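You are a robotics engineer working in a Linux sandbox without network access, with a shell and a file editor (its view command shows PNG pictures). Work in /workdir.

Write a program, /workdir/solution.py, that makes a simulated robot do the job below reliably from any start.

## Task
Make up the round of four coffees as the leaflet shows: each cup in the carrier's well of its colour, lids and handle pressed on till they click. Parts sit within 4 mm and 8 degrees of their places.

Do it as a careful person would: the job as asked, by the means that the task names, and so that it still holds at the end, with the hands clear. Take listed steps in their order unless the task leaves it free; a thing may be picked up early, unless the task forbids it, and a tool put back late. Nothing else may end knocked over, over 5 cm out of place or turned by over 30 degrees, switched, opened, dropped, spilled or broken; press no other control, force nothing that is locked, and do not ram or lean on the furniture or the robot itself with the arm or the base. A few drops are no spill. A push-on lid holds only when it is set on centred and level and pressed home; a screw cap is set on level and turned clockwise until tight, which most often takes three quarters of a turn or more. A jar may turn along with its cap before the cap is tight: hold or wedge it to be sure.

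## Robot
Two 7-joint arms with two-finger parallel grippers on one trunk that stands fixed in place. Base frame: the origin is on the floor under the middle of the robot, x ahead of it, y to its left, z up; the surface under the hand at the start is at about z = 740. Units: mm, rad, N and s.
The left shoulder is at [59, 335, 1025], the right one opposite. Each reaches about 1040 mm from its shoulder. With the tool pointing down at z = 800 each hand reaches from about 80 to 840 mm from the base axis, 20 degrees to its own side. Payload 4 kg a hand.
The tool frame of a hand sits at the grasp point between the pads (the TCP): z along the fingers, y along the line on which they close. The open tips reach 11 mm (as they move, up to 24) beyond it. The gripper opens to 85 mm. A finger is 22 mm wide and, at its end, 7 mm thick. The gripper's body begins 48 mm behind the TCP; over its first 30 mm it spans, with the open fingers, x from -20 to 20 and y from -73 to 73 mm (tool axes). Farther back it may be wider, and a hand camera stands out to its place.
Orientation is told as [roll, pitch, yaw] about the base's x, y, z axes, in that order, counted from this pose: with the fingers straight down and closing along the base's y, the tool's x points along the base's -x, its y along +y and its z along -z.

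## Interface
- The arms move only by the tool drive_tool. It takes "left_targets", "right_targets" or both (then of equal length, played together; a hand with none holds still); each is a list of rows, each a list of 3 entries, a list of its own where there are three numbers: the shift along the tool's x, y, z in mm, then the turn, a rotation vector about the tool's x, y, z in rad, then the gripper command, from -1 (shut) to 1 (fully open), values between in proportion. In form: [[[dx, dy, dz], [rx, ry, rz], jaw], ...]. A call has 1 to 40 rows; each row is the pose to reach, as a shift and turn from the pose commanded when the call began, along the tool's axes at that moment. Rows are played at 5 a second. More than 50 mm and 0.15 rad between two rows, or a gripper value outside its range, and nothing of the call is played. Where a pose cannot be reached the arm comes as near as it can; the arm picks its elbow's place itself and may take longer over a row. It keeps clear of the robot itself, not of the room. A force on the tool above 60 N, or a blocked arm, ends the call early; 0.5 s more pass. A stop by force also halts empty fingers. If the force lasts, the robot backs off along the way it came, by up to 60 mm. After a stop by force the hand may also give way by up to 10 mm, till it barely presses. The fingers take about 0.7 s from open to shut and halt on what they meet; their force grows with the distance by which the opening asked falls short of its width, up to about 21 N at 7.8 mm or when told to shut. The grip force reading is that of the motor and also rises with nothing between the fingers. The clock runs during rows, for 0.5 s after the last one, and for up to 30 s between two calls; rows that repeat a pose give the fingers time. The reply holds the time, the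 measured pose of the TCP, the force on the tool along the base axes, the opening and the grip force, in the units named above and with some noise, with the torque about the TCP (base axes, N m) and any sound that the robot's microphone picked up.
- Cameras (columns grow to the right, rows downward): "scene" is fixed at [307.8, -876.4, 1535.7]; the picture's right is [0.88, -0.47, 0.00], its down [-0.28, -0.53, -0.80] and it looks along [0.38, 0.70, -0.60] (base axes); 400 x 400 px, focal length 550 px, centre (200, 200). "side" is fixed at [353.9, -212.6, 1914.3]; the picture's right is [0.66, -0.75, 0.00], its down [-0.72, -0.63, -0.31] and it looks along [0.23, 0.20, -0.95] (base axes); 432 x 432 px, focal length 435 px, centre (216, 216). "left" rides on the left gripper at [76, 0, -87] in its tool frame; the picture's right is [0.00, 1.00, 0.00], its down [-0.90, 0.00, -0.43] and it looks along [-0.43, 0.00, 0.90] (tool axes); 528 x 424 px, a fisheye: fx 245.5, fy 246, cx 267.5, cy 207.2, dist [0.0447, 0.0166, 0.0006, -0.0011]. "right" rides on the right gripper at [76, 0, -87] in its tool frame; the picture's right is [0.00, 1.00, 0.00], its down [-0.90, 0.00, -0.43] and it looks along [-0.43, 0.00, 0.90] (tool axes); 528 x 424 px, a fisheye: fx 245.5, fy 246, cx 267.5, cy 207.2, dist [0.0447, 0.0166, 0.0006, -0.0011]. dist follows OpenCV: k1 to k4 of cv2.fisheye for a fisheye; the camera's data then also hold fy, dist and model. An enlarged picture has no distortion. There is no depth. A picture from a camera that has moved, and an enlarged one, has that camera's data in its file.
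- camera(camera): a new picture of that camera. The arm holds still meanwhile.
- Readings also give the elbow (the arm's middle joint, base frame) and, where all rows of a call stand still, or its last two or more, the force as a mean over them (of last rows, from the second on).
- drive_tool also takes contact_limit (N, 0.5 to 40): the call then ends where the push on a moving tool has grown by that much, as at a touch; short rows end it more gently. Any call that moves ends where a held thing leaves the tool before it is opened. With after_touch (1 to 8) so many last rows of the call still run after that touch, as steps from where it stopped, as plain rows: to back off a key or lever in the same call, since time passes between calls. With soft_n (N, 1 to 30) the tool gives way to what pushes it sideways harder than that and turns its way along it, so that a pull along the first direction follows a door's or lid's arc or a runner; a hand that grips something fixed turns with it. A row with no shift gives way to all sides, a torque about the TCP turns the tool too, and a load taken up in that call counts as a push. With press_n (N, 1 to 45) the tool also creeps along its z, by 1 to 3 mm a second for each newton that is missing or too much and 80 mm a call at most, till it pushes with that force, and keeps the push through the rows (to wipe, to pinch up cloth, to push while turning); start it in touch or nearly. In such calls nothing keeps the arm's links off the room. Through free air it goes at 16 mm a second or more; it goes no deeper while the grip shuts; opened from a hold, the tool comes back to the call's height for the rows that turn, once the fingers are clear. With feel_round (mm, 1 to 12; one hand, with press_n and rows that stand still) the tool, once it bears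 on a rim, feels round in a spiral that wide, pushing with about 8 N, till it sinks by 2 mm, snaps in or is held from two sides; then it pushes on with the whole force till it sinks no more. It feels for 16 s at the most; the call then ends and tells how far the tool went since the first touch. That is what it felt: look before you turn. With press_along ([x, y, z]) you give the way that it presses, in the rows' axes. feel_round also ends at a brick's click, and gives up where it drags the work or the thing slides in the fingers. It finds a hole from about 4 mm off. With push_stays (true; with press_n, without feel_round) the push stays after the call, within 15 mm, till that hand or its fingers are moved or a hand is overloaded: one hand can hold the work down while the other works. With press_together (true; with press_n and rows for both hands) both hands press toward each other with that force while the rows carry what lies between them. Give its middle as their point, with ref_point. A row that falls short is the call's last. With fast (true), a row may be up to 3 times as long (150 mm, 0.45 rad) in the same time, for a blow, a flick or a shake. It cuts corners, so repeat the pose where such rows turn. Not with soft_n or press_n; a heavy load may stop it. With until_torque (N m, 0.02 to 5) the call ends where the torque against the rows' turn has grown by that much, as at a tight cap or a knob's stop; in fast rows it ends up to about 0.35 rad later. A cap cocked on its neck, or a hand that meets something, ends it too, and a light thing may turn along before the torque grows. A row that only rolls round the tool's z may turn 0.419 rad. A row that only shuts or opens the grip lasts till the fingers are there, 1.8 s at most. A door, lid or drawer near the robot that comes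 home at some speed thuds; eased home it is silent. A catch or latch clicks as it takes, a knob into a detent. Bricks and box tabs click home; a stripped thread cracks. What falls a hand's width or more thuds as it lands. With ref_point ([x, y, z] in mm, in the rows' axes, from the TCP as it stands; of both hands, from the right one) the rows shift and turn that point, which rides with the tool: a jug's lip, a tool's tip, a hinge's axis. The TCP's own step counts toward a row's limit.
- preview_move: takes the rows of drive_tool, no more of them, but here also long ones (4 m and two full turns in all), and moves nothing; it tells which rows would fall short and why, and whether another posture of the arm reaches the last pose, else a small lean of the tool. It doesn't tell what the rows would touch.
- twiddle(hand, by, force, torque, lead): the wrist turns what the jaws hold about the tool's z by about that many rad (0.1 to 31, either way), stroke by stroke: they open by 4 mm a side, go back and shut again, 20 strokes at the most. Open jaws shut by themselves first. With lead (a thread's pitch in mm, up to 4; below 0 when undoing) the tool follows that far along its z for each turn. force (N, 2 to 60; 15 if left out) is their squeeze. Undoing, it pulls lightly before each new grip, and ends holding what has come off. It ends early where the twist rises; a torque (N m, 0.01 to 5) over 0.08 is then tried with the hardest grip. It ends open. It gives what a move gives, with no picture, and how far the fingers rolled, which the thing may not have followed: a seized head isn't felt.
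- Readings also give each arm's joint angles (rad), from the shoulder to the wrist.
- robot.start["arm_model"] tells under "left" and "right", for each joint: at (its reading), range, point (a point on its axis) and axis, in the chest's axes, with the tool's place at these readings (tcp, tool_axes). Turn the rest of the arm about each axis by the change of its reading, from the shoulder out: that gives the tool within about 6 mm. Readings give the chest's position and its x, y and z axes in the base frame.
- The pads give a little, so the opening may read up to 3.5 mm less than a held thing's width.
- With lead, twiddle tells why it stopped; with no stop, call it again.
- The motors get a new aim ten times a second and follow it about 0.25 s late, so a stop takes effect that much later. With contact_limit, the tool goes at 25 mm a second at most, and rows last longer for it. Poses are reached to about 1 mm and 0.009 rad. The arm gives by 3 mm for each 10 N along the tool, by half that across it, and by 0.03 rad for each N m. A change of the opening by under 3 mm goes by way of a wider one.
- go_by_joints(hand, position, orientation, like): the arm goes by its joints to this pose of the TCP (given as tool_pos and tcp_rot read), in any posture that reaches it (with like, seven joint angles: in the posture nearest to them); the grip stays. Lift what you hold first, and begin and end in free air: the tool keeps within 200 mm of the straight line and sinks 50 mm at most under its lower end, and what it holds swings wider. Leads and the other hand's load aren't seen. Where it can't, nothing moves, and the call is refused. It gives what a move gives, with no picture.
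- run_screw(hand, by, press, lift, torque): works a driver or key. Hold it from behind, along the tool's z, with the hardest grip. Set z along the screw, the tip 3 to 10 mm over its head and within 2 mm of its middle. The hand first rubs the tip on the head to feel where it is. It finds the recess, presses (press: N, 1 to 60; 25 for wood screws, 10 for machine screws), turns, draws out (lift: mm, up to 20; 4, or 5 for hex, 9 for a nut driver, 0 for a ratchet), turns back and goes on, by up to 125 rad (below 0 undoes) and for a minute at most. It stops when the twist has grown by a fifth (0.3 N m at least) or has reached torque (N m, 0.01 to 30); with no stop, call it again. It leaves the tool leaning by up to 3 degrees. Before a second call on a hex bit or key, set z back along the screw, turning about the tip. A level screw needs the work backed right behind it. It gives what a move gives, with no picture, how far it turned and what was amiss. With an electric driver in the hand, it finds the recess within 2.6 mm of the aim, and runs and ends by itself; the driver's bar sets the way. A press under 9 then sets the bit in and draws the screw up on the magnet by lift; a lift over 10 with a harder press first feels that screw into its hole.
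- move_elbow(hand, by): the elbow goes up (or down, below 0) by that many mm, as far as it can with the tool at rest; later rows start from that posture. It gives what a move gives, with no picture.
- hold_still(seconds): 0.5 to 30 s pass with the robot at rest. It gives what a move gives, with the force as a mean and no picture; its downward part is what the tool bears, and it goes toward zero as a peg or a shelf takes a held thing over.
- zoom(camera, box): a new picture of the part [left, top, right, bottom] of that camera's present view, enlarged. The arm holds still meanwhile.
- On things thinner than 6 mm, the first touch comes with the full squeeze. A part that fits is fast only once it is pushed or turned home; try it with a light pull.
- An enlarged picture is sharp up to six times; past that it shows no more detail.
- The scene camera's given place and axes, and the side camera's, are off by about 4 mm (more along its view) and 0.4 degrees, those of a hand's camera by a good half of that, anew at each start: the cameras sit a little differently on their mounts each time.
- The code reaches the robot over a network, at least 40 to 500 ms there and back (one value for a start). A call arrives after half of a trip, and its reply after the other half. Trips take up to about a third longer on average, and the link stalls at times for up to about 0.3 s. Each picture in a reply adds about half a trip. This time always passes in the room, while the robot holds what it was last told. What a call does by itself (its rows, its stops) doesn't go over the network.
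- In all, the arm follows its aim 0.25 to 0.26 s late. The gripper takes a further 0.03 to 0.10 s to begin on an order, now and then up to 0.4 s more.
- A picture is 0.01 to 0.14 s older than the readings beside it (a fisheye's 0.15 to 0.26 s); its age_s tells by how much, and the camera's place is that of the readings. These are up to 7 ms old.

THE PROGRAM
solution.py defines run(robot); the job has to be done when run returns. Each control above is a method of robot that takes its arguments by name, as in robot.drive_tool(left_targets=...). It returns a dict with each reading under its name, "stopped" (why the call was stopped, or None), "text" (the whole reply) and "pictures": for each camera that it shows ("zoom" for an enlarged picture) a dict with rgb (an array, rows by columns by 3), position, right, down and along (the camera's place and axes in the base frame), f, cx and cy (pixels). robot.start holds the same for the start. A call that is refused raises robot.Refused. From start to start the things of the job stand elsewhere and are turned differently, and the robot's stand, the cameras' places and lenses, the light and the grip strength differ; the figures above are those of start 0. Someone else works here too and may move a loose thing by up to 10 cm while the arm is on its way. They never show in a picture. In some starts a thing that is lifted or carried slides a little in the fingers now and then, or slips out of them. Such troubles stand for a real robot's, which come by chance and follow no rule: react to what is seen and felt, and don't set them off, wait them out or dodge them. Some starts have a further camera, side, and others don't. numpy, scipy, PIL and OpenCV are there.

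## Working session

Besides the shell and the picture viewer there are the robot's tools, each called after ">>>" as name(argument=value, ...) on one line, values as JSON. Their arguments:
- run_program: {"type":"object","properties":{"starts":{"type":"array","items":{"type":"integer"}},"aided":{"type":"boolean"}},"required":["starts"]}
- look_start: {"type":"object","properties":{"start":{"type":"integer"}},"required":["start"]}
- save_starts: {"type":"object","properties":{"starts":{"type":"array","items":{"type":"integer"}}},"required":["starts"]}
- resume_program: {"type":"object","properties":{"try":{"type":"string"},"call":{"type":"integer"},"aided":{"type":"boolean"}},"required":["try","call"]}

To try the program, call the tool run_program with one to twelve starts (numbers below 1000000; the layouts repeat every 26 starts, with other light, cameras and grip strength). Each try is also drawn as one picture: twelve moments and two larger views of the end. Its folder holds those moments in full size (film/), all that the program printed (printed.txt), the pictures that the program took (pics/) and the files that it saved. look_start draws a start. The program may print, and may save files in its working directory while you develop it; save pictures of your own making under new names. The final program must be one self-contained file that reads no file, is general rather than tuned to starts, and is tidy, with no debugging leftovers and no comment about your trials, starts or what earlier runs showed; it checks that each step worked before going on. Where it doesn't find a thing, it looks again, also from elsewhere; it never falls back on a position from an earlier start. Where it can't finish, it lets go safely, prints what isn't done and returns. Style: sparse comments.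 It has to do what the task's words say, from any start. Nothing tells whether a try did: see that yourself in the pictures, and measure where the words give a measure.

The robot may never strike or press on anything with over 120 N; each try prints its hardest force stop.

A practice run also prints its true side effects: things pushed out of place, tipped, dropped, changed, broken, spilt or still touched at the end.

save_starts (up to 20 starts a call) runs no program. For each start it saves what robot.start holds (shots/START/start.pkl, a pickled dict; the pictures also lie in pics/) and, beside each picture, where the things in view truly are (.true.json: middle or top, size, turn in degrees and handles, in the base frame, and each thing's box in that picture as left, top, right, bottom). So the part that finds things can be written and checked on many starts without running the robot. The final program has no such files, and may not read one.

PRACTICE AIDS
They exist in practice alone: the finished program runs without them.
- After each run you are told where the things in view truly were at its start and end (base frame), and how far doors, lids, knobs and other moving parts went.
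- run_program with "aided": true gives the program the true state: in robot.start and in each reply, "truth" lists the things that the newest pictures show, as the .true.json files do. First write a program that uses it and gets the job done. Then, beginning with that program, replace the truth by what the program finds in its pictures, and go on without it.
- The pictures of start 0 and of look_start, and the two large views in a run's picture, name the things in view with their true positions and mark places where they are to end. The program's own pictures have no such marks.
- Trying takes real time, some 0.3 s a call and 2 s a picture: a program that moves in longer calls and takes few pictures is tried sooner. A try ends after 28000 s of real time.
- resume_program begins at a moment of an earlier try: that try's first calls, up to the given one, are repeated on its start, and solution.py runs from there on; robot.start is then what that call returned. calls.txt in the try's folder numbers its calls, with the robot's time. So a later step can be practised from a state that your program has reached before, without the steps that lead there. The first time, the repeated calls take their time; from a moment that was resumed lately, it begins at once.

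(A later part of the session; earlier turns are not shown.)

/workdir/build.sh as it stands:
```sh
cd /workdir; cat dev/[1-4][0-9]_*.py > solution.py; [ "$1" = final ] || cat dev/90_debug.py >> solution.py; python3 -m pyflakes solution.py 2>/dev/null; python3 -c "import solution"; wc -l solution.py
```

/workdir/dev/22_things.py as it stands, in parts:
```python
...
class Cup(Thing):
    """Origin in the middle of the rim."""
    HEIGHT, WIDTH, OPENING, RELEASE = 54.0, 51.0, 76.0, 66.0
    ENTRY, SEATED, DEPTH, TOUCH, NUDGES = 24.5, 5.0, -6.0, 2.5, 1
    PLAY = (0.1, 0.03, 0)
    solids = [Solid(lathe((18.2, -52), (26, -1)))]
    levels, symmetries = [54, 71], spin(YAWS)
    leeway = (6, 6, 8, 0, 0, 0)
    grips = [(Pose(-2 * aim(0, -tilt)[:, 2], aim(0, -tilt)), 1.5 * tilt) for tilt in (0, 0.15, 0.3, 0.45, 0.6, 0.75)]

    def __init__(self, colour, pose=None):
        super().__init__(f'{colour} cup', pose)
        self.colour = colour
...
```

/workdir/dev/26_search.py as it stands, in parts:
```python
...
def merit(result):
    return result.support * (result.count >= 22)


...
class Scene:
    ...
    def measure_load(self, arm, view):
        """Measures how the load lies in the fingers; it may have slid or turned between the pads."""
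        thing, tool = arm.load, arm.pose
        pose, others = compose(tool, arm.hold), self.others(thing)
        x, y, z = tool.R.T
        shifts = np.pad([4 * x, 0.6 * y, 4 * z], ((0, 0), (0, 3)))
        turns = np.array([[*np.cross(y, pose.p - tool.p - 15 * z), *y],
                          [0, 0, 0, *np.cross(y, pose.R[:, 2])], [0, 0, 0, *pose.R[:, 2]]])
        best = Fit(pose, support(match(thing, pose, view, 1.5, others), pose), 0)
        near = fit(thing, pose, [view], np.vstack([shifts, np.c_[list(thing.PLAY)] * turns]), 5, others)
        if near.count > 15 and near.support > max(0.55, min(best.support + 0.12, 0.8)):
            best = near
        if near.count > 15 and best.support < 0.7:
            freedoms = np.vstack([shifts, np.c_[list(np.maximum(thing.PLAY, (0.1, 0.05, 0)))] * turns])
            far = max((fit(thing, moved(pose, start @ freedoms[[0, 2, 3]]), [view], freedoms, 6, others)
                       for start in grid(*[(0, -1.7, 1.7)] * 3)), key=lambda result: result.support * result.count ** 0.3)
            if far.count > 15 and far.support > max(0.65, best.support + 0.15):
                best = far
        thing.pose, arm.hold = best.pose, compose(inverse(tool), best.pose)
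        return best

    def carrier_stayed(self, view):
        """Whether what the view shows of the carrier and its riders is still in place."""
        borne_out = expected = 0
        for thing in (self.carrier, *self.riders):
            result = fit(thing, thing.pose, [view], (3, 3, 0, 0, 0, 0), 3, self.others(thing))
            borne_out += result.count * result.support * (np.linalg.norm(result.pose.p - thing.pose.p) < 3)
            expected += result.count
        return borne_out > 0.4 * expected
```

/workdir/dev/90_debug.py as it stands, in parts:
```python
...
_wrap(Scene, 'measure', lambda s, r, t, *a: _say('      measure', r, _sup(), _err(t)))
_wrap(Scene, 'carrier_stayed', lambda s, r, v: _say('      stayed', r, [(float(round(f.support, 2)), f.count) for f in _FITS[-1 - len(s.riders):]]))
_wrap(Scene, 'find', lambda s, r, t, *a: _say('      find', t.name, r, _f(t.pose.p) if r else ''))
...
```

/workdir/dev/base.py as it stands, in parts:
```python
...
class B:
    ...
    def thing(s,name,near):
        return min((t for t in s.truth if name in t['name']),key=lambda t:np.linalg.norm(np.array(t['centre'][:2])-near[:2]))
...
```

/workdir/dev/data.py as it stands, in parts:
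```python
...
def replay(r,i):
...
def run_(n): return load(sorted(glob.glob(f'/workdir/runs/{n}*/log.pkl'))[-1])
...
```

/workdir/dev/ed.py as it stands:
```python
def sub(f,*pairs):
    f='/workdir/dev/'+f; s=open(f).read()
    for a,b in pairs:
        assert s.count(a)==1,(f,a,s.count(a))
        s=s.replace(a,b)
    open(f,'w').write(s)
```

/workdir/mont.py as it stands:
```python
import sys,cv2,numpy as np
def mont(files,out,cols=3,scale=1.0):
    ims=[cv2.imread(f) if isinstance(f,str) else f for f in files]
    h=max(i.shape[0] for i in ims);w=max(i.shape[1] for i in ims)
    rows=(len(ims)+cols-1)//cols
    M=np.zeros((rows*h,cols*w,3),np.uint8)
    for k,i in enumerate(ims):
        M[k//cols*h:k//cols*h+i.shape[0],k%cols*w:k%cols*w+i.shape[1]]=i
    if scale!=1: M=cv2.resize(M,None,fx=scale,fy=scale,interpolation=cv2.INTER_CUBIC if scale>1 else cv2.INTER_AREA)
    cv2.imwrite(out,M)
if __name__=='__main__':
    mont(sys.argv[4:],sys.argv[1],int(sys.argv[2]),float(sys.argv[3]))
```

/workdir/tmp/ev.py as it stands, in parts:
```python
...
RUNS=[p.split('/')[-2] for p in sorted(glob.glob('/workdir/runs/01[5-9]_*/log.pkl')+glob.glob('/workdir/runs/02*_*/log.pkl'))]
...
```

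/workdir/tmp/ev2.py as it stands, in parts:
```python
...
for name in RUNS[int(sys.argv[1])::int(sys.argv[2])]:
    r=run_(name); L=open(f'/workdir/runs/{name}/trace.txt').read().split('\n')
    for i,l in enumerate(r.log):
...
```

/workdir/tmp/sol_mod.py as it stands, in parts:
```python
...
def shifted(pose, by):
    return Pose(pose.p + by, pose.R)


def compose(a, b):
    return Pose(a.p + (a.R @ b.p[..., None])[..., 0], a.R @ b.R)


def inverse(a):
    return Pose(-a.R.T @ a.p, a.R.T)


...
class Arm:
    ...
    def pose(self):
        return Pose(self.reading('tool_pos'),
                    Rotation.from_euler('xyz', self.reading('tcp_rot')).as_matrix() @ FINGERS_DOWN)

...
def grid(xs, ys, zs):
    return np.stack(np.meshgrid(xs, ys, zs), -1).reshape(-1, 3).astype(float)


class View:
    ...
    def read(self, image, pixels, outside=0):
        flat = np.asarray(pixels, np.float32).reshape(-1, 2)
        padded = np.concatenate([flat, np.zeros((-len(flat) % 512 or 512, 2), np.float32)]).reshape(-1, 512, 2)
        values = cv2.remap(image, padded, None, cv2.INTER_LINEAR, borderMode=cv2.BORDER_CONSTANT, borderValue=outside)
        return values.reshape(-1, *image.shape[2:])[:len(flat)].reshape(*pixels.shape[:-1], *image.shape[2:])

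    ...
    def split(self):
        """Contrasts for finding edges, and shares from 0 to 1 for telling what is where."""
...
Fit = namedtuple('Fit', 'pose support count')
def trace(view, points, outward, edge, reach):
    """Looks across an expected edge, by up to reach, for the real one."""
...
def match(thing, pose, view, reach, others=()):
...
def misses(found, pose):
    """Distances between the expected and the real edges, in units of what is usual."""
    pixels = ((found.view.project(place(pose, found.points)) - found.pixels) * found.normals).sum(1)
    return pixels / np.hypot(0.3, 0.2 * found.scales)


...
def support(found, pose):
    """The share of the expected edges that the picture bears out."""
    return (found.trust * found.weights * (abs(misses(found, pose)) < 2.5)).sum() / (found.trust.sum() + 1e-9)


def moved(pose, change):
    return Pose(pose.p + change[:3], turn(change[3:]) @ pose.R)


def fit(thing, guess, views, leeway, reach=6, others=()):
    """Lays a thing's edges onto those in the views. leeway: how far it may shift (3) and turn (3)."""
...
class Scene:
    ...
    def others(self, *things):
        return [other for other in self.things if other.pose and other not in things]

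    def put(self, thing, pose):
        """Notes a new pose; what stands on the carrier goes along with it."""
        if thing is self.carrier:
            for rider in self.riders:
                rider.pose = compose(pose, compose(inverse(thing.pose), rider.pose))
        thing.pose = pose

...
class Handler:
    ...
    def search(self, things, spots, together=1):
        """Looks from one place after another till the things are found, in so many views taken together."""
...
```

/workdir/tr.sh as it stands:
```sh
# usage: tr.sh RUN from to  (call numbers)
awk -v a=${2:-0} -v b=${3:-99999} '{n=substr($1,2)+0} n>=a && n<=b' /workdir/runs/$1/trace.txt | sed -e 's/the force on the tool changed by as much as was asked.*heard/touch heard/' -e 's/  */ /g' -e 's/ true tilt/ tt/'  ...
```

```bash
cd /workdir && export PYTHONPATH=dev:tmp:$PYTHONPATH OMP_NUM_THREADS=1 OPENBLAS_NUM_THREADS=1 && python3 - <<'E'
from ed import sub
import re
s=open('/workdir/dev/26_search.py').read()
a=s.index('        best = Fit(pose, support(match(thing, pose, view, 1.5, others), pose), 0)')
b=s.index('        thing.pose, arm.hold = best.pose, compose(inverse(tool), best.pose)')
s=s[:a]+'''        slides = (0, -1.7, 1.7)

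        def refit(play, starts):
            freedoms = np.vstack([shifts, np.c_[list(play)] * turns])
            return max((fit(thing, moved(pose, start @ freedoms[[0, 2, 3]]), [view], freedoms, 5, others)
                        for start in starts), key=lambda result: merit(result) * result.count ** 0.3)

        # The freer a fit is, the more clearly it has to be the better one.
        best = Fit(pose, support(match(thing, pose, view, 1.5, others), pose), 0)
        near = refit(thing.PLAY, grid(0, 0, 0))
        if merit(near) > max(0.55, min(best.support + 0.12, 0.8)):
            best = near
        for play, starts, least, gain in ((thing.PLAY, grid(slides, slides, 0), 0.7, 0.15),
                                          (np.maximum(thing.PLAY, (0.1, 0.05, 0)), grid(*[slides] * 3), 0.8, 0.3)):
            if best.support < 0.68 and merit(far := refit(play, starts)) > max(least, best.support + gain):
                best = far
'''+s[b:]
open('/workdir/dev/26_search.py','w').write(s)
sub('22_things.py',("PLAY = (0.1, 0.03, 0)","PLAY = (0, 0.03, 0)"),("= 24.5, 5.0, -6.0, 2.5, 1","= 24.5, 9.0, -6.0, 2.5, 1"))
E
time python3 tmp/ev4.py
```

```text
015_start12 64 handle 0.99/76 [-0.6  2.6 -1.2] tilt 90.2 90 0.0s
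015_start2 57 handle 0.91/65 [0.2 2.3 1.4] tilt 92.1 90 0.0s
015_start2 60 handle 0.87/45 [-0.8  2.1 -2.1] tilt 1.7 1 0.0s
015_start5 58 handle 0.94/64 [0.7 2.3 0.3] tilt 91.9 90 0.0s
016_start1 58 handle 0.88/75 [-2.3  2.  -1.2] tilt 90.1 90 0.0s
016_start1 59 handle 0.99/76 [-0.9 -0.7 -2.9] tilt 37.5 38 0.0s
016_start4 58 lid 1.00/74 [-0.4 -0.4  0.6] tilt 0.0 4 0.0s
016_start4 59 lid 0.69/0 [ 0.3 -0.9  0.4] tilt 0.2 3 0.0s
016_start4 60 lid 0.72/0 [0.7 0.  0.7] tilt 0.2 3 0.0s
016_start6 33 green cup 0.77/63 [-0.1  0.2  0.7] tilt 2.3 5 0.0s
016_start6 65 lid 0.81/68 [ 0.4 -0.6  1. ] tilt 0.3 5 0.0s
016_start6 66 lid 0.69/0 [ 1.1 -0.5  1.8] tilt 0.5 4 0.0s
016_start6 76 lid 0.84/77 [-2.7  0.7 -2.4] tilt 4.6 5 0.0s
016_start6 82 handle 0.95/41 [-2.1  1.6 -1.2] tilt 0.8 3 0.0s
Cup 198 xy z tilt sup t
 [[0.1  0.52 0.94 1.3  1.75]
 [0.01 0.49 1.25 1.65 2.33]
 [0.   0.27 0.69 1.23 2.69]
 [0.59 0.85 0.92 0.94 0.96]
 [0.04 0.05 0.08 1.91 2.28]]
Lid 124 xy z tilt sup t
 [[0.1  0.69 1.14 1.6  2.76]
 [0.02 0.29 0.67 1.14 2.38]
 [0.   0.25 0.95 3.18 4.68]
 [0.67 0.95 1.   1.   1.  ]
 [0.02 0.03 0.04 1.2  1.44]]
Handle 40 xy z tilt sup t
 [[0.3  1.04 2.36 2.74 2.98]
 [0.05 1.54 2.2  2.65 2.9 ]
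 [0.02 0.44 1.72 2.1  2.16]
 [0.78 0.93 0.96 0.99 0.99]
 [0.03 0.03 0.05 0.05 0.05]]
real	1m2.320s
user	1m2.074s
sys	0m0.232s
```

```bash
cd /workdir && export PYTHONPATH=dev:tmp:$PYTHONPATH OMP_NUM_THREADS=1 OPENBLAS_NUM_THREADS=1 && grep -H SETBACK runs/01[4-6]*/trace.txt | sed -e 's/runs.//' -e 's/.trace.txt//' | cut -c1-120; grep -H 'stayed False' runs/01[5-6]*/trace.txt | cut -c1-200
cat > tmp/st.py <<'E'
from data import *
import re
from ev import RUNS
rng=np.random.default_rng(0)
def old(sc,view):
    b=e=0
    for t in (sc.carrier,*sc.riders):
        r=fit(t,t.pose,[view],(3,3,0,0,0,0),3,sc.others(t)); b+=r.count*r.support*(np.linalg.norm(r.pose.p-t.pose.p)<3); e+=r.count
    return b/max(e,1)
def new(sc,view,reach=2.5):
    ms=[match(t,t.pose,view,reach,sc.others(t)) for t in (sc.carrier,*sc.riders)]
    return sum((m.trust*m.weights).sum() for m in ms)/(sum(m.trust.sum() for m in ms)+1e-9)
def tight(sc,view):
    ms=[(match(t,t.pose,view,2,sc.others(t)),t) for t in (sc.carrier,*sc.riders)]
    return sum((m.trust*m.weights*(abs(misses(m,t.pose))<4)).sum() for m,t in ms)/(sum(m.trust.sum() for m,t in ms)+1e-9)
A=[];B=[];C=[]
for name in RUNS:
    r=run_(name); tr=open(f'/workdir/runs/{name}/trace.txt').read().split('\n'); last=None
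    for line in tr:
        m=re.search(r'pic (\d+)',line)
        if m: last=int(m.group(1))
        if 'stayed' in line:
            sc,a,v=replay(r,last); A.append((old(sc,v),new(sc,v),tight(sc,v)))
            if min(A[-1])<.5: print(name,last,np.round(A[-1],2))
            p0=sc.carrier.pose
            for L,d in((B,rng.uniform(15,100)),(C,rng.uniform(5,12))):
                an=rng.uniform(0,7); sc.put(sc.carrier,shifted(p0,d*np.array([np.cos(an),np.sin(an),0]))); L.append((old(sc,v),new(sc,v),tight(sc,v)))
for L in (A,B,C): print(np.quantile(L,[0,.02,.1,.5,.9,.98,1],axis=0).T)
E
python3 tmp/st.py
```

```text
014_start0:[46 74s]   SETBACK the red cup is not where it was
014_start0:[216 286s]   SETBACK the lid has moved
014_start0:[284 373s]   SETBACK the lid did not go over the rim of the yellow cup
014_start0:[400 527s]   SETBACK the handle did not go into its socket
014_start0:[417 551s]   SETBACK the handle did not go into its socket
014_start0:[431 573s]   SETBACK the handle did not go into its socket
014_start0:[447 596s]   SETBACK the handle did not go into its socket
014_start0:[462 619s]   SETBACK the handle did not go into its socket
014_start0:[477 642s]   SETBACK the handle did not go into its socket
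014_start0:[490 662s]   SETBACK the handle did not go into its socket
014_start0:[503 682s]   SETBACK the handle did not go into its socket
014_start0:[505 686s]   SETBACK too many tries
014_start12:[182 248s]   SETBACK the views of the carrier do not agree
014_start12:[196 268s]   SETBACK the views of the carrier do not agree
014_start12:[210 290s]   SETBACK the views of the carrier do not agree
014_start12:[224 310s]   SETBACK the views of the carrier do not agree
014_start12:[238 330s]   SETBACK the views of the carrier do not agree
014_start12:[252 351s]   SETBACK the views of the carrier do not agree
014_start12:[266 371s]   SETBACK the views of the carrier do not agree
014_start12:[280 392s]   SETBACK the views of the carrier do not agree
014_start12:[281 394s]   SETBACK too many tries
014_start2:[163 265s]   SETBACK the yellow cup did not go into its well
014_start2:[180 289s]   SETBACK the yellow cup did not go into its well
014_start2:[196 312s]   SETBACK the yellow cup did not go into its well
014_start2:[213 336s]   SETBACK the yellow cup did not go into its well
014_start2:[228 358s]   SETBACK the yellow cup did not go into its well
014_start2:[243 380s]   SETBACK the yellow cup did not go into its well
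014_start2:[256 400s]   SETBACK the yellow cup did not go into its well
014_start2:[269 421s]   SETBACK the yellow cup did not go into its well
014_start2:[271 424s]   SETBACK too many tries
014_start5:[178 256s]   SETBACK the views of the carrier do not agree
014_start5:[192 278s]   SETBACK the views of the carrier do not agree
014_start5:[206 301s]   SETBACK the views of the carrier do not agree
014_start5:[220 324s]   SETBACK the views of the carrier do not agree
014_start5:[234 347s]   SETBACK the views of the carrier do not agree
014_start5:[248 370s]   SETBACK the views of the carrier do not agree
014_start5:[262 393s]   SETBACK the views of the carrier do not agree
014_start5:[276 416s]   SETBACK the views of the carrier do not agree
014_start5:[277 418s]   SETBACK too many tries
015_start0:[58 85s]   SETBACK the red cup is not where it was
015_start0:[260 340s]   SETBACK the lid has moved
015_start12:[118 162s]   SETBACK the blue cup is not where it was
016_start1:[38 63s]   SETBACK the red cup has moved
016_start4:[81 121s]   SETBACK the green cup is not where it was
016_start6:[80 116s]   SETBACK the red cup did not go into its place
016_start6:[99 139s]   SETBACK the red cup did not go into its place
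016_start6:[118 160s]   SETBACK the red cup did not go into its place
016_start6:[315 405s]   SETBACK the carrier has moved
016_start6:[359 459s]   SETBACK the right hand was stopped on its way
016_start7:[97 135s]   SETBACK the green cup is not where it was
016_start7:[186 247s]   SETBACK the blue cup did not go into its place
016_start8:[116 165s]   SETBACK the blue cup is not where it was
runs/016_start6/trace.txt:[315 405s]       stayed False [(0.77, 53), (0.0, 0), (0.0, 0), (1.0, 16), (0.0, 0)]
016_start6 55 [0.24 0.98 0.95]
[[0.24 0.64 0.72 0.8  0.89 0.95 0.96]
 [0.88 0.88 0.9  0.95 0.98 0.99 1.  ]
 [0.73 0.76 0.81 0.88 0.94 0.96 0.98]]
[[0.   0.   0.   0.05 0.12 0.22 0.34]
 [0.   0.01 0.05 0.13 0.27 0.37 0.61]
 [0.   0.   0.02 0.07 0.14 0.21 0.56]]
[[0.   0.   0.   0.08 0.21 0.28 0.45]
 [0.14 0.2  0.25 0.38 0.53 0.6  0.73]
 [0.06 0.06 0.11 0.17 0.28 0.35 0.43]]
```

```bash
cd /workdir && export PYTHONPATH=dev:tmp:$PYTHONPATH OMP_NUM_THREADS=1 OPENBLAS_NUM_THREADS=1 && python3 - <<'E'
from ed import sub
s=open('/workdir/dev/26_search.py').read()
a=s.index('        borne_out = expected = 0')
s=s[:a]+'''        matches = [match(thing, thing.pose, view, 2.5, self.others(thing)) for thing in (self.carrier, *self.riders)]
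        return sum(found.trust @ found.weights for found in matches) > 0.72 * sum(found.trust.sum() for found in matches)
'''
open('/workdir/dev/26_search.py','w').write(s)
sub('90_debug.py',(", [(float(round(f.support, 2)), f.count) for f in _FITS[-1 - len(s.riders):]]))","))"))
E
sh build.sh
```

```text
1558 solution.py
```

>>> run_program(starts=[9,10,11,13,14], aided=true)

```text
start 9: the program ran to its end; ended at 1060 s after 692 calls; force stops 0; side effects: none; picture: runs/017_start9/film.png
truly, at the start (base frame, mm): cup carrier middle [597.0, -109.0, 755.0], turned -91.0 degrees; red espresso cup middle [480.0, 28.0, 767.0], turned 118.0 degrees; green espresso cup middle [555.0, 239.0, 785.0], turned -13.0 degrees; blue espresso cup middle [671.0, 60.0, 767.0], turned -37.0 degrees; yellow espresso cup middle [700.0, 311.0, 767.0], turned -144.0 degrees; espresso lid middle [661.0, -453.0, 748.0], turned 65.0 degrees; espresso lid middle [461.0, -457.0, 748.0], turned -24.0 degrees; espresso lid middle [744.0, -96.0, 748.0], turned 10.0 degrees; espresso lid middle [722.0, -297.0, 748.0], turned -55.0 degrees; carrier handle middle [600.0, -316.0, 748.0], turned -4.0 degrees
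truly, at the end (base frame, mm): cup carrier middle [597.0, -108.0, 755.0], turned -91.0 degrees; red espresso cup middle [645.0, -62.0, 774.0], turned 117.0 degrees; green espresso cup middle [643.0, -154.0, 774.0], turned -82.0 degrees; blue espresso cup middle [551.0, -61.0, 774.0], turned -49.0 degrees; yellow espresso cup middle [552.0, -154.0, 774.0], turned 171.0 degrees; espresso lid middle [645.0, -62.0, 803.0], turned 98.0 degrees; espresso lid middle [460.0, -458.0, 748.0], turned -23.0 degrees; espresso lid middle [551.0, -61.0, 803.0], turned 21.0 degrees; espresso lid middle [643.0, -154.0, 803.0], turned -43.0 degrees; carrier handle middle [600.0, -316.0, 748.0], turned -4.0 degrees
Trying again: the lid did not go into its place.
Trying again: the lid did not go into its place.
Trying again: the lid did not go into its place.
Trying again: the lid did not go into its place.
Trying again: the lid did not go into its place.
Trying again: the lid did not go into its place.
Trying again: the lid did not go into its place.
Trying again: the lid did not go into its place.
Giving up: the lid did not go into its place.
Not done: the yellow cup has no lid pressed on; the handle is not pressed home.

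start 10: the program ran to its end; ended at 627 s after 389 calls; force stops 0; side effects: none; picture: runs/017_start10/film.png
truly, at the start (base frame, mm): cup carrier middle [526.0, 41.0, 755.0], turned 98.0 degrees; red espresso cup middle [575.0, 185.0, 767.0], turned 88.0 degrees; green espresso cup middle [536.0, 404.0, 785.0], turned 178.0 degrees; blue espresso cup middle [450.0, 201.0, 767.0], turned 37.0 degrees; yellow espresso cup middle [628.0, 293.0, 785.0], turned 52.0 degrees; espresso lid middle [812.0, -294.0, 748.0], turned 3.0 degrees; espresso lid middle [671.0, -307.0, 748.0], turned -38.0 degrees; espresso lid middle [713.0, -14.0, 748.0], turned 71.0 degrees; espresso lid middle [671.0, -191.0, 748.0], turned 73.0 degrees; carrier handle middle [497.0, -155.0, 748.0], turned -5.0 degrees
truly, at the end (base frame, mm): cup carrier middle [525.0, 41.0, 755.0], turned 98.0 degrees; red espresso cup middle [486.0, -13.0, 774.0], turned 86.0 degrees; green espresso cup middle [472.0, 79.0, 774.0], turned 141.0 degrees; blue espresso cup middle [578.0, 1.0, 774.0], turned 23.0 degrees; yellow espresso cup middle [563.0, 93.0, 774.0], turned 25.0 degrees; espresso lid middle [472.0, 79.0, 803.0], turned 48.0 degrees; espresso lid middle [486.0, -13.0, 803.0], turned -3.0 degrees; espresso lid middle [578.0, 1.0, 803.0], turned 81.0 degrees; espresso lid middle [563.0, 93.0, 803.0], turned 95.0 degrees; carrier handle middle [525.0, 41.0, 811.0], turned 98.0 degrees; ring burr middle [525.0, -775.0, 751.0], turned -90.0 degrees
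The round is made up.

start 11: the program ran to its end; ended at 590 s after 410 calls; force stops 0; side effects: none; picture: runs/017_start11/film.png
truly, at the start (base frame, mm): cup carrier middle [605.0, 7.0, 755.0], turned -153.0 degrees; red espresso cup middle [640.0, 200.0, 785.0], turned 104.0 degrees; green espresso cup middle [713.0, 338.0, 785.0], turned -50.0 degrees; blue espresso cup middle [566.0, 403.0, 767.0], turned 131.0 degrees; yellow espresso cup middle [530.0, 259.0, 767.0], turned -127.0 degrees; espresso lid middle [688.0, -159.0, 748.0], turned -173.0 degrees; espresso lid middle [760.0, -243.0, 748.0], turned 98.0 degrees; espresso lid middle [620.0, -377.0, 748.0], turned 30.0 degrees; espresso lid middle [856.0, -371.0, 748.0], turned 125.0 degrees; carrier handle middle [491.0, -197.0, 748.0], turned 24.0 degrees
truly, at the end (base frame, mm): cup carrier middle [605.0, 7.0, 755.0], turned -153.0 degrees; red espresso cup middle [667.0, -12.0, 774.0], turned 85.0 degrees; green espresso cup middle [585.0, -55.0, 774.0], turned -97.0 degrees; blue espresso cup middle [625.0, 70.0, 774.0], turned 103.0 degrees; yellow espresso cup middle [542.0, 28.0, 774.0], turned -144.0 degrees; espresso lid middle [667.0, -12.0, 803.0], turned -166.0 degrees; espresso lid middle [542.0, 28.0, 803.0], turned 131.0 degrees; espresso lid middle [585.0, -55.0, 803.0], turned 64.0 degrees; espresso lid middle [625.0, 70.0, 803.0], turned -157.0 degrees; carrier handle middle [605.0, 7.0, 811.0], turned 27.0 degrees; ring burr middle [575.0, -825.0, 751.0], turned -90.0 degrees
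Trying again: the right hand was stopped on its way.
The round is made up.

start 13: the program ran to its end; ended at 511 s after 390 calls; force stops 0; side effects: none; picture: runs/017_start13/film.png
truly, at the start (base frame, mm): cup carrier middle [696.0, -132.0, 755.0], turned -94.0 degrees; red espresso cup middle [561.0, 315.0, 767.0], turned 39.0 degrees; green espresso cup middle [475.0, 96.0, 767.0], turned 24.0 degrees; blue espresso cup middle [659.0, 243.0, 785.0], turned -6.0 degrees; yellow espresso cup middle [599.0, 90.0, 785.0], turned 98.0 degrees; espresso lid middle [624.0, -324.0, 748.0], turned -3.0 degrees; espresso lid middle [539.0, -108.0, 748.0], turned -177.0 degrees; espresso lid middle [750.0, -311.0, 748.0], turned 35.0 degrees; espresso lid middle [736.0, -483.0, 748.0], turned -163.0 degrees; carrier handle middle [412.0, -199.0, 748.0], turned 28.0 degrees
truly, at the end (base frame, mm): cup carrier middle [696.0, -132.0, 755.0], turned -94.0 degrees; red espresso cup middle [744.0, -88.0, 774.0], turned 18.0 degrees; green espresso cup middle [738.0, -181.0, 774.0], turned -14.0 degrees; blue espresso cup middle [652.0, -85.0, 774.0], turned -33.0 degrees; yellow espresso cup middle [648.0, -175.0, 774.0], turned 71.0 degrees; espresso lid middle [738.0, -181.0, 803.0], turned 9.0 degrees; espresso lid middle [744.0, -88.0, 803.0], turned -177.0 degrees; espresso lid middle [648.0, -175.0, 803.0], turned 47.0 degrees; espresso lid middle [652.0, -85.0, 803.0], turned -129.0 degrees; carrier handle middle [696.0, -132.0, 811.0], turned 86.0 degrees
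The round is made up.

start 14: the program ran to its end; ended at 524 s after 393 calls; force stops 0; side effects: none; picture: runs/017_start14/film.png
truly, at the start (base frame, mm): cup carrier middle [446.0, -59.0, 755.0], turned -105.0 degrees; red espresso cup middle [573.0, 124.0, 785.0], turned 51.0 degrees; green espresso cup middle [719.0, -47.0, 767.0], turned 141.0 degrees; blue espresso cup middle [754.0, 259.0, 767.0], turned -157.0 degrees; yellow espresso cup middle [533.0, 318.0, 767.0], turned 78.0 degrees; espresso lid middle [603.0, -108.0, 748.0], turned -34.0 degrees; espresso lid middle [680.0, -318.0, 748.0], turned 97.0 degrees; espresso lid middle [865.0, -392.0, 748.0], turned 96.0 degrees; espresso lid middle [574.0, -490.0, 748.0], turned -28.0 degrees; carrier handle middle [444.0, -280.0, 748.0], turned 9.0 degrees
truly, at the end (base frame, mm): cup carrier middle [445.0, -59.0, 755.0], turned -105.0 degrees; red espresso cup middle [501.0, -27.0, 774.0], turned 47.0 degrees; green espresso cup middle [477.0, -115.0, 774.0], turned 150.0 degrees; blue espresso cup middle [411.0, -3.0, 774.0], turned 154.0 degrees; yellow espresso cup middle [389.0, -93.0, 774.0], turned 29.0 degrees; espresso lid middle [411.0, -3.0, 803.0], turned -11.0 degrees; espresso lid middle [501.0, -27.0, 803.0], turned 132.0 degrees; espresso lid middle [389.0, -93.0, 803.0], turned -158.0 degrees; espresso lid middle [477.0, -115.0, 803.0], turned 18.0 degrees; carrier handle middle [445.0, -59.0, 811.0], turned 75.0 degrees
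Trying again: the lid is not where it was.
The round is made up.
```

```bash
cd /workdir && W=165 sh tr.sh 017_start9 | awk '/serve yellow/{f=1} f' | grep -v ' at ' | awk 'NR<=32' ; echo ......; W=165 sh tr.sh 017_start9 | awk '/== cover/{n++} n==4' | head -50
```

```text
[173 279s] == serve yellow cup cpu 16
[177 286s] pic 34 left
[177 286s] measure True sup 0.31/108 yellow cup (699.8 312.0 767.0) tilt 0.0 ERR (-0.2 1.0 -0.0) tt 0 yaw -144.0
[181 292s] pic 35 left
[181 292s] measure True sup 0.21/121 yellow cup (699.5 311.7 767.0) tilt 0.0 ERR (-0.5 0.7 -0.0) tt 0 yaw -144.0
[185 298s] jaw 0 -> 50.6 grip 25.7 (699.3 312.3 796.0) F (0.2 0.2 -0.4)
[188 302s] pic 36 left
[188 302s] hold sup 0.89/96 (1.1 0.0 1.6) open 50.6 yellow cup (700.4 311.1 860.7) tilt 0.2 ERR (0.4 0.1 0.7) tt 0 yaw -144.0
[192 309s] pic 37 left
[192 309s] hold sup 0.93/97 (1.4 -0.0 1.4) open 50.6 yellow cup (562.5 -100.1 860.9) tilt 0.4 ERR (-0.5 -0.1 0.9) tt 0 yaw 170.0
[192 309s] measure True sup 0.90/380 carrier (597.0 -108.3 755.5) tilt 0.0 yaw -90.9 ERR (-0.0 0.7 0.5) tt 0 yaw -91.0
[192 309s] measure True sup 0.78/90 lid (743.6 -96.1 748.0) tilt 0.0 ERR (-0.4 -0.1 -0.0) tt 0 yaw 10.0
[192 309s] measure True sup 0.77/90 lid (721.2 -296.1 748.0) tilt 0.0 ERR (-0.8 0.9 -0.0) tt 0 yaw -55.0
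[192 309s] measure False sup 0.80/21 red cup (644.3 -62.4 773.5) tilt 0.0 ERR (0.3 -0.4 -0.5) tt 0 yaw 118.0
[192 309s] measure True sup 0.67/111 green cup (642.8 -153.6 773.5) tilt 0.0 ERR (0.8 0.4 -0.5) tt 0 yaw -82.0
[192 309s] measure False sup 0.55/4 blue cup (551.7 -61.6 773.5) tilt 0.0 ERR (-0.3 0.4 -0.5) tt 0 yaw -49.0
[198 319s] pic 38 left
[198 319s] hold sup 0.89/98 (0.7 -0.0 2.3) open 50.6 yellow cup (550.9 -152.2 805.8) tilt 0.4 ERR (-0.1 0.8 -0.2) tt 0 yaw 170.0
[198 319s] stayed True
[200 325s]  row 14 (left hand): touch  (551.5 -152.4 803.3) F (0.1 -1.0 0.6) open 50.6
[200 325s] inserted (0.8 -0.1 0.6)
[202 326s] pic 39 left
[202 326s] hold sup 0.85/80 (0.4 0.0 2.8) open 50.6 yellow cup (550.9 -153.0 773.6) tilt 0.7 ERR (-0.1 1.0 -0.4) tt 0 yaw 170.0
[202 326s] stayed True
[203 329s] jaw 66.0 -> 65.8 grip 0.1 (551.5 -152.4 803.4) F (-0.2 0.8 -1.3)
[206 332s] pic 40 left
[206 332s] measure True sup 0.83/350 carrier (596.9 -108.4 755.5) tilt 0.0 yaw -90.8 ERR (-0.1 0.6 0.5) tt 0 yaw -91.0
[206 332s] measure True sup 0.84/112 yellow cup (551.0 -153.1 773.5) tilt 0.0 ERR (0.0 -0.1 -0.5) tt 0 yaw 170.0
[206 332s] == cover cpu 18
[212 345s] pic 41 right
[212 345s] measure True sup 1.00/106 lid (661.1 -452.9 748.0) tilt 0.0 ERR (0.1 0.1 -0.0) tt 0 yaw 65.0
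[212 345s] measure True sup 0.98/66 lid (721.7 -297.9 748.0) tilt 0.0 ERR (-0.3 -0.9 -0.0) tt 0 yaw -55.0
......
[298 490s] == cover cpu 27
[301 497s] at right (464 -458 850) yaw (90) tilt (0) j (-0.4 0.5 -0.1 1.9 0.1 0.8 -1.3)
[303 498s] pic 56 right
[303 498s] measure True sup 0.78/107 lid (461.6 -457.0 748.0) tilt 0.0 ERR (0.6 0.0 -0.0) tt 0 yaw -24.0
[307 506s] pic 57 right
[307 506s] measure True sup 1.00/93 lid (461.4 -457.5 748.0) tilt 0.0 ERR (0.4 -0.5 -0.0) tt 0 yaw -24.0
[311 512s] jaw 0 -> 56.6 grip 25.6 (461.5 -457.2 760.9) F (0.2 0.1 0.6)
[314 516s] pic 58 right
[314 516s] hold sup 1.00/70 (0.4 -0.2 20.5) open 56.6 lid (461.4 -457.5 842.3) tilt 0.0 ERR (0.4 -0.5 0.3) tt 0 yaw -24.0
[316 521s] at right (507 -95 855) yaw (124) tilt (0) j (0.3 0.7 -0.3 1.6 0.2 0.9 -1.6)
[318 523s] pic 59 right
[318 523s] hold sup 1.00/67 (0.5 -0.3 20.5) open 56.6 lid (506.9 -95.7 841.5) tilt 0.3 ERR (0.9 0.3 0.5) tt 0 yaw 10.0
[318 523s] measure True sup 0.74/350 carrier (596.7 -108.0 755.5) tilt 0.0 yaw -90.6 ERR (-0.3 -0.0 0.5) tt 0 yaw -91.0
[318 523s] measure True sup 0.33/49 red cup (638.8 -67.7 773.5) tilt 0.0 ERR (-6.2 -5.7 -0.5)!! tt 0 yaw 117.0
[318 523s] measure False sup 0.00/2 green cup (642.1 -152.9 773.5) tilt 0.0 ERR (-0.9 1.1 -0.5) tt 0 yaw -82.0
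[318 523s] measure False sup 0.00/1 blue cup (552.0 -61.7 773.5) tilt 0.0 ERR (1.0 -0.7 -0.5) tt 0 yaw -49.0
[318 523s] measure False sup 0.15/130 yellow cup (538.1 -141.0 773.5) tilt 0.0 ERR (-12.9 12.0 -0.5)!! tt 0 yaw 170.0
[318 523s] measure True sup 1.00/72 lid (644.2 -62.0 802.5) tilt 0.0 ERR (-0.8 0.0 -0.5) tt 0 yaw 98.0
[318 523s] measure True sup 0.88/59 lid (642.1 -152.8 802.5) tilt 0.0 ERR (-0.9 1.2 -0.5) tt 0 yaw -44.0
[318 523s] measure True sup 0.94/54 lid (550.8 -61.2 802.5) tilt 0.0 ERR (-0.2 -0.2 -0.5) tt 0 yaw 21.0
[320 527s] at right (538 -141 856) yaw (124) tilt (0) j (0.2 0.7 -0.2 1.5 0.2 0.9 -1.5)
[324 532s] pic 60 right
[324 532s] hold sup 0.66/0 (0.5 -0.3 20.5) open 56.6 lid (537.9 -141.9 816.7) tilt 0.2 ERR (-0.1 0.1 0.7) tt 0 yaw 10.0
[324 532s] stayed True
[328 540s]  row 4 (right hand): touch  (538.0 -140.9 822.0) F (0.7 0.2 0.5) open 56.6
[333 546s]  row 4 (right hand): touch  (537.2 -139.6 822.0) F (0.2 0.4 1.0) open 56.6
[338 553s]  row 4 (right hand): touch  (538.7 -142.6 821.8) F (-1.0 -0.1 1.0) open 56.6
[343 560s]  row 4 (right hand): touch  (536.7 -142.0 822.2) F (-0.5 -0.8 1.1) open 56.6
[350 568s]  row 4 (right hand): touch  (539.1 -139.9 821.8) F (0.2 0.4 1.4) open 56.6
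[351 570s] SETBACK the lid did not go into its place
```

```bash
cd /workdir && W=165 sh tr.sh 017_start9 200 320 | grep -E 'yellow|pic|==' | head -60; grep -h '!!' runs/017_*/trace.txt | grep -v 'False' | sed -e 's/  */ /g' | cut -c1-140 | head -50
```

```text
[202 326s] pic 39 left
[202 326s] hold sup 0.85/80 (0.4 0.0 2.8) open 50.6 yellow cup (550.9 -153.0 773.6) tilt 0.7 ERR (-0.1 1.0 -0.4) tt 0 yaw 170.0
[206 332s] pic 40 left
[206 332s] measure True sup 0.84/112 yellow cup (551.0 -153.1 773.5) tilt 0.0 ERR (0.0 -0.1 -0.5) tt 0 yaw 170.0
[206 332s] == cover cpu 18
[212 345s] pic 41 right
[216 355s] pic 42 right
[222 363s] pic 43 right
[226 370s] pic 44 right
[226 370s] measure True sup 0.80/25 yellow cup (550.7 -153.2 773.5) tilt 0.0 ERR (-0.3 -0.2 -0.5) tt 0 yaw 170.0
[232 379s] pic 45 right
[237 389s] == cover cpu 21
[242 398s] pic 46 right
[246 406s] pic 47 right
[253 416s] pic 48 right
[257 423s] pic 49 right
[257 423s] measure True sup 0.78/8 yellow cup (538.4 -141.5 773.5) tilt 0.0 ERR (-12.6 11.5 -0.5)!! tt 0 yaw 170.0
[263 432s] pic 50 right
[267 442s] == cover cpu 24
[272 448s] pic 51 right
[276 456s] pic 52 right
[282 465s] pic 53 right
[286 471s] pic 54 right
[286 471s] measure False sup 0.15/122 yellow cup (538.0 -140.9 773.5) tilt 0.0 ERR (-13.0 12.1 -0.5)!! tt 0 yaw 170.0
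[292 479s] pic 55 right
[298 490s] == cover cpu 27
[303 498s] pic 56 right
[307 506s] pic 57 right
[314 516s] pic 58 right
[318 523s] pic 59 right
[318 523s] measure False sup 0.15/130 yellow cup (538.1 -141.0 773.5) tilt 0.0 ERR (-12.9 12.0 -0.5)!! tt 0 yaw 170.0
[18 32s] measure True sup 0.84/687 carrier (525.9 36.7 755.5) tilt 0.0 yaw 98.4 ERR (-0.1 -4.3 0.5)!! true tilt 0 yaw 98.0
[18 32s] measure True sup 0.57/141 red cup (571.0 189.1 767.0) tilt 0.0 ERR (-4.0 4.1 0.0)!! true tilt 0 yaw 88.0
[18 32s] measure True sup 0.51/136 green cup (532.4 412.2 767.0) tilt 0.0 ERR (-3.6 8.2 -18.0)!! true tilt 0 yaw 178.0
[18 32s] measure True sup 0.35/122 blue cup (448.5 198.4 767.0) tilt 0.0 ERR (-1.5 -2.6 0.0)!! true tilt 0 yaw 37.0
[18 32s] measure True sup 0.27/110 yellow cup (630.6 295.2 767.0) tilt 0.0 ERR (2.6 2.2 -18.0)!! true tilt 0 yaw 52.0
[18 32s] measure True sup 0.83/98 lid (806.6 -289.0 748.0) tilt 0.0 ERR (-5.4 5.0 0.0)!! true tilt 0 yaw 3.0
[18 32s] measure True sup 1.00/71 lid (708.4 -10.1 748.0) tilt 0.0 ERR (-4.6 3.9 0.0)!! true tilt 0 yaw 71.0
[18 32s] measure True sup 1.00/71 lid (667.9 -301.8 748.0) tilt 0.0 ERR (-3.1 5.2 0.0)!! true tilt 0 yaw -38.0
[18 32s] measure True sup 1.00/86 lid (668.3 -187.0 748.0) tilt 0.0 ERR (-2.7 4.0 0.0)!! true tilt 0 yaw 73.0
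[18 32s] measure True sup 1.00/151 handle (498.3 -161.0 748.0) tilt 90.0 ERR (1.3 -6.0 0.0)!! true tilt 90 yaw -5.0
[22 44s] measure True sup 0.82/721 carrier (523.4 41.0 755.5) tilt 0.0 yaw 98.5 ERR (-2.6 0.0 0.5)!! true tilt 0 yaw 98.0
[26 49s] measure True sup 0.71/682 carrier (523.4 40.1 755.5) tilt 0.0 yaw 98.5 ERR (-2.6 -0.9 0.5)!! true tilt 0 yaw 98.0
[36 68s] measure True sup 0.92/727 carrier (527.9 44.6 755.5) tilt 0.0 yaw 98.1 ERR (1.9 3.6 0.5)!! true tilt 0 yaw 98.0
[40 76s] measure True sup 0.58/683 carrier (522.0 40.9 755.5) tilt 0.0 yaw 98.3 ERR (-4.0 -0.1 0.5)!! true tilt 0 yaw 98.0
[44 81s] measure True sup 0.65/668 carrier (522.8 37.9 755.5) tilt 0.0 yaw 98.0 ERR (-3.2 -3.1 0.5)!! true tilt 0 yaw 98.0
[321 512s] measure True sup 0.36/17 green cup (477.8 76.8 773.5) tilt 0.0 ERR (5.8 -2.2 -0.5)!! true tilt 0 yaw 141.0
[350 557s] hold sup 0.96/75 (-58.3 0.1 60.4) open 15.8 handle (497.2 -152.6 842.7) tilt 89.8 ERR (0.2 2.4 -1.3)!! true tilt 90 yaw -5.0
[354 565s] measure True sup 0.47/36 green cup (476.9 81.6 773.5) tilt 0.0 ERR (4.9 2.6 -0.5)!! true tilt 0 yaw 141.0
[18 30s] measure True sup 0.80/674 carrier (602.0 10.6 755.5) tilt 0.0 yaw -153.1 ERR (-3.0 3.6 0.5)!! true tilt 0 yaw -153.0
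[18 30s] measure True sup 0.67/142 red cup (636.6 203.8 784.0) tilt 0.0 ERR (-3.4 3.8 -1.0)!! true tilt 0 yaw 104.0
[18 30s] measure True sup 0.62/137 green cup (716.9 341.2 784.0) tilt 0.0 ERR (3.9 3.2 -1.0)!! true tilt 0 yaw -50.0
[18 30s] measure True sup 0.48/135 blue cup (565.5 406.6 767.0) tilt 0.0 ERR (-0.5 3.6 0.0)!! true tilt 0 yaw 131.0
[18 30s] measure True sup 0.40/145 yellow cup (525.8 263.1 767.0) tilt 0.0 ERR (-4.2 4.1 0.0)!! true tilt 0 yaw -127.0
[18 30s] measure True sup 0.78/93 lid (851.2 -366.8 748.0) tilt 0.0 ERR (-4.8 4.2 0.0)!! true tilt 0 yaw 125.0
[18 30s] measure True sup 0.82/94 lid (756.6 -239.0 748.0) tilt 0.0 ERR (-3.4 4.0 0.0)!! true tilt 0 yaw 98.0
[18 30s] measure True sup 0.82/90 lid (685.4 -155.4 748.0) tilt 0.0 ERR (-2.6 3.6 0.0)!! true tilt 0 yaw -173.0
[18 30s] measure True sup 1.00/84 lid (617.9 -372.8 748.0) tilt 0.0 ERR (-2.1 4.2 0.0)!! true tilt 0 yaw 30.0
[18 30s] measure True sup 0.87/155 handle (488.4 -205.6 748.0) tilt 90.0 ERR (-2.6 -8.6 0.0)!! true tilt 90 yaw 24.0
[22 42s] measure True sup 0.42/728 carrier (607.1 6.5 755.5) tilt 0.0 yaw -153.2 ERR (2.1 -0.5 0.5)!! true tilt 0 yaw -153.0
[26 49s] measure True sup 0.34/702 carrier (601.8 8.5 755.5) tilt 0.0 yaw -153.5 ERR (-3.2 1.5 0.5)!! true tilt 0 yaw -153.0
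[30 54s] measure True sup 0.28/668 carrier (603.8 8.9 755.5) tilt 0.0 yaw -153.3 ERR (-1.2 1.9 0.5)!! true tilt 0 yaw -153.0
[36 66s] measure True sup 0.88/722 carrier (607.3 10.9 755.5) tilt 0.0 yaw -153.1 ERR (2.3 3.9 0.5)!! true tilt 0 yaw -153.0
[40 72s] measure True sup 0.76/715 carrier (601.3 7.5 755.5) tilt 0.0 yaw -153.2 ERR (-3.7 0.5 0.5)!! true tilt 0 yaw -153.0
[44 77s] measure True sup 0.93/680 carrier (602.8 4.2 755.5) tilt 0.0 yaw -153.2 ERR (-2.2 -2.8 0.5)!! true tilt 0 yaw -153.0
[367 526s] hold sup 0.90/72 (-55.0 -1.0 68.2) open 15.8 handle (491.4 -195.4 840.1) tilt 90.0 ERR (-0.6 2.6 -1.9)!! true tilt 90 yaw 24.0
[18 28s] measure True sup 0.50/111 blue cup (665.5 242.3 767.0) tilt 0.0 ERR (6.5 -0.7 -18.0)!! true tilt 0 yaw -6.0
[18 28s] measure True sup 0.85/128 yellow cup (600.7 88.2 784.0) tilt 0.0 ERR (1.7 -1.8 -1.0)!! true tilt 0 yaw 98.0
[192 255s] measure True sup 1.00/91 lid (751.7 -313.0 748.0) tilt 0.0 ERR (1.7 -2.0 0.0)!! true tilt 0 yaw 35.0
[18 27s] measure True sup 0.56/137 blue cup (755.9 260.7 767.0) tilt 0.0 ERR (1.9 1.7 0.0)!! true tilt 0 yaw -157.0
[18 27s] measure True sup 0.78/93 lid (860.7 -392.5 748.0) tilt 0.0 ERR (-4.3 -0.5 0.0)!! true tilt 0 yaw 96.0
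[18 27s] measure True sup 0.62/92 lid (571.9 -488.1 748.0) tilt 0.0 ERR (-2.1 1.9 0.0)!! true tilt 0 yaw -28.0
[36 57s] measure True sup 0.92/723 carrier (444.4 -57.4 755.4) tilt 0.0 yaw -105.2 ERR (-1.6 1.6 0.4)!! true tilt 0 yaw -105.0
[44 67s] measure True sup 0.93/666 carrier (447.6 -60.7 755.4) tilt 0.0 yaw -105.2 ERR (1.6 -1.7 0.4)!! true tilt 0 yaw -105.0
[132 179s] measure True sup 0.79/114 handle (444.6 -276.2 748.0) tilt 90.0 ERR (0.6 3.8 -0.0)!! true tilt 90 yaw 9.0
[249 332s] measure True sup 0.81/100 yellow cup (387.0 -91.9 773.5) tilt 0.0 ERR (-2.0 0.1 -0.5)!! true tilt 0 yaw 29.0
[18 32s] measure True sup 0.91/695 carrier (598.9 -107.3 755.5) tilt 0.0 yaw -90.7 ERR (1.9 1.7 0.5)!! true tilt 0 yaw -91.0
[18 32s] measure True sup 0.42/138 red cup (479.4 24.4 767.0) tilt 0.0 ERR (-0.6 -3.6 0.0)!! true tilt 0 yaw 118.0
[18 32s] measure True sup 0.37/101 blue cup (673.0 61.2 767.0) tilt 0.0 ERR (2.0 1.2 0.0)!! true tilt 0 yaw -37.0
[18 32s] measure True sup 0.42/133 yellow cup (702.5 313.2 767.0) tilt 0.0 ERR (2.5 2.2 0.0)!! true tilt 0 yaw -144.0
[18 32s] measure True sup 0.98/85 lid (746.7 -95.5 748.0) tilt 0.0 ERR (2.7 0.5 0.0)!! true tilt 0 yaw 10.0
```

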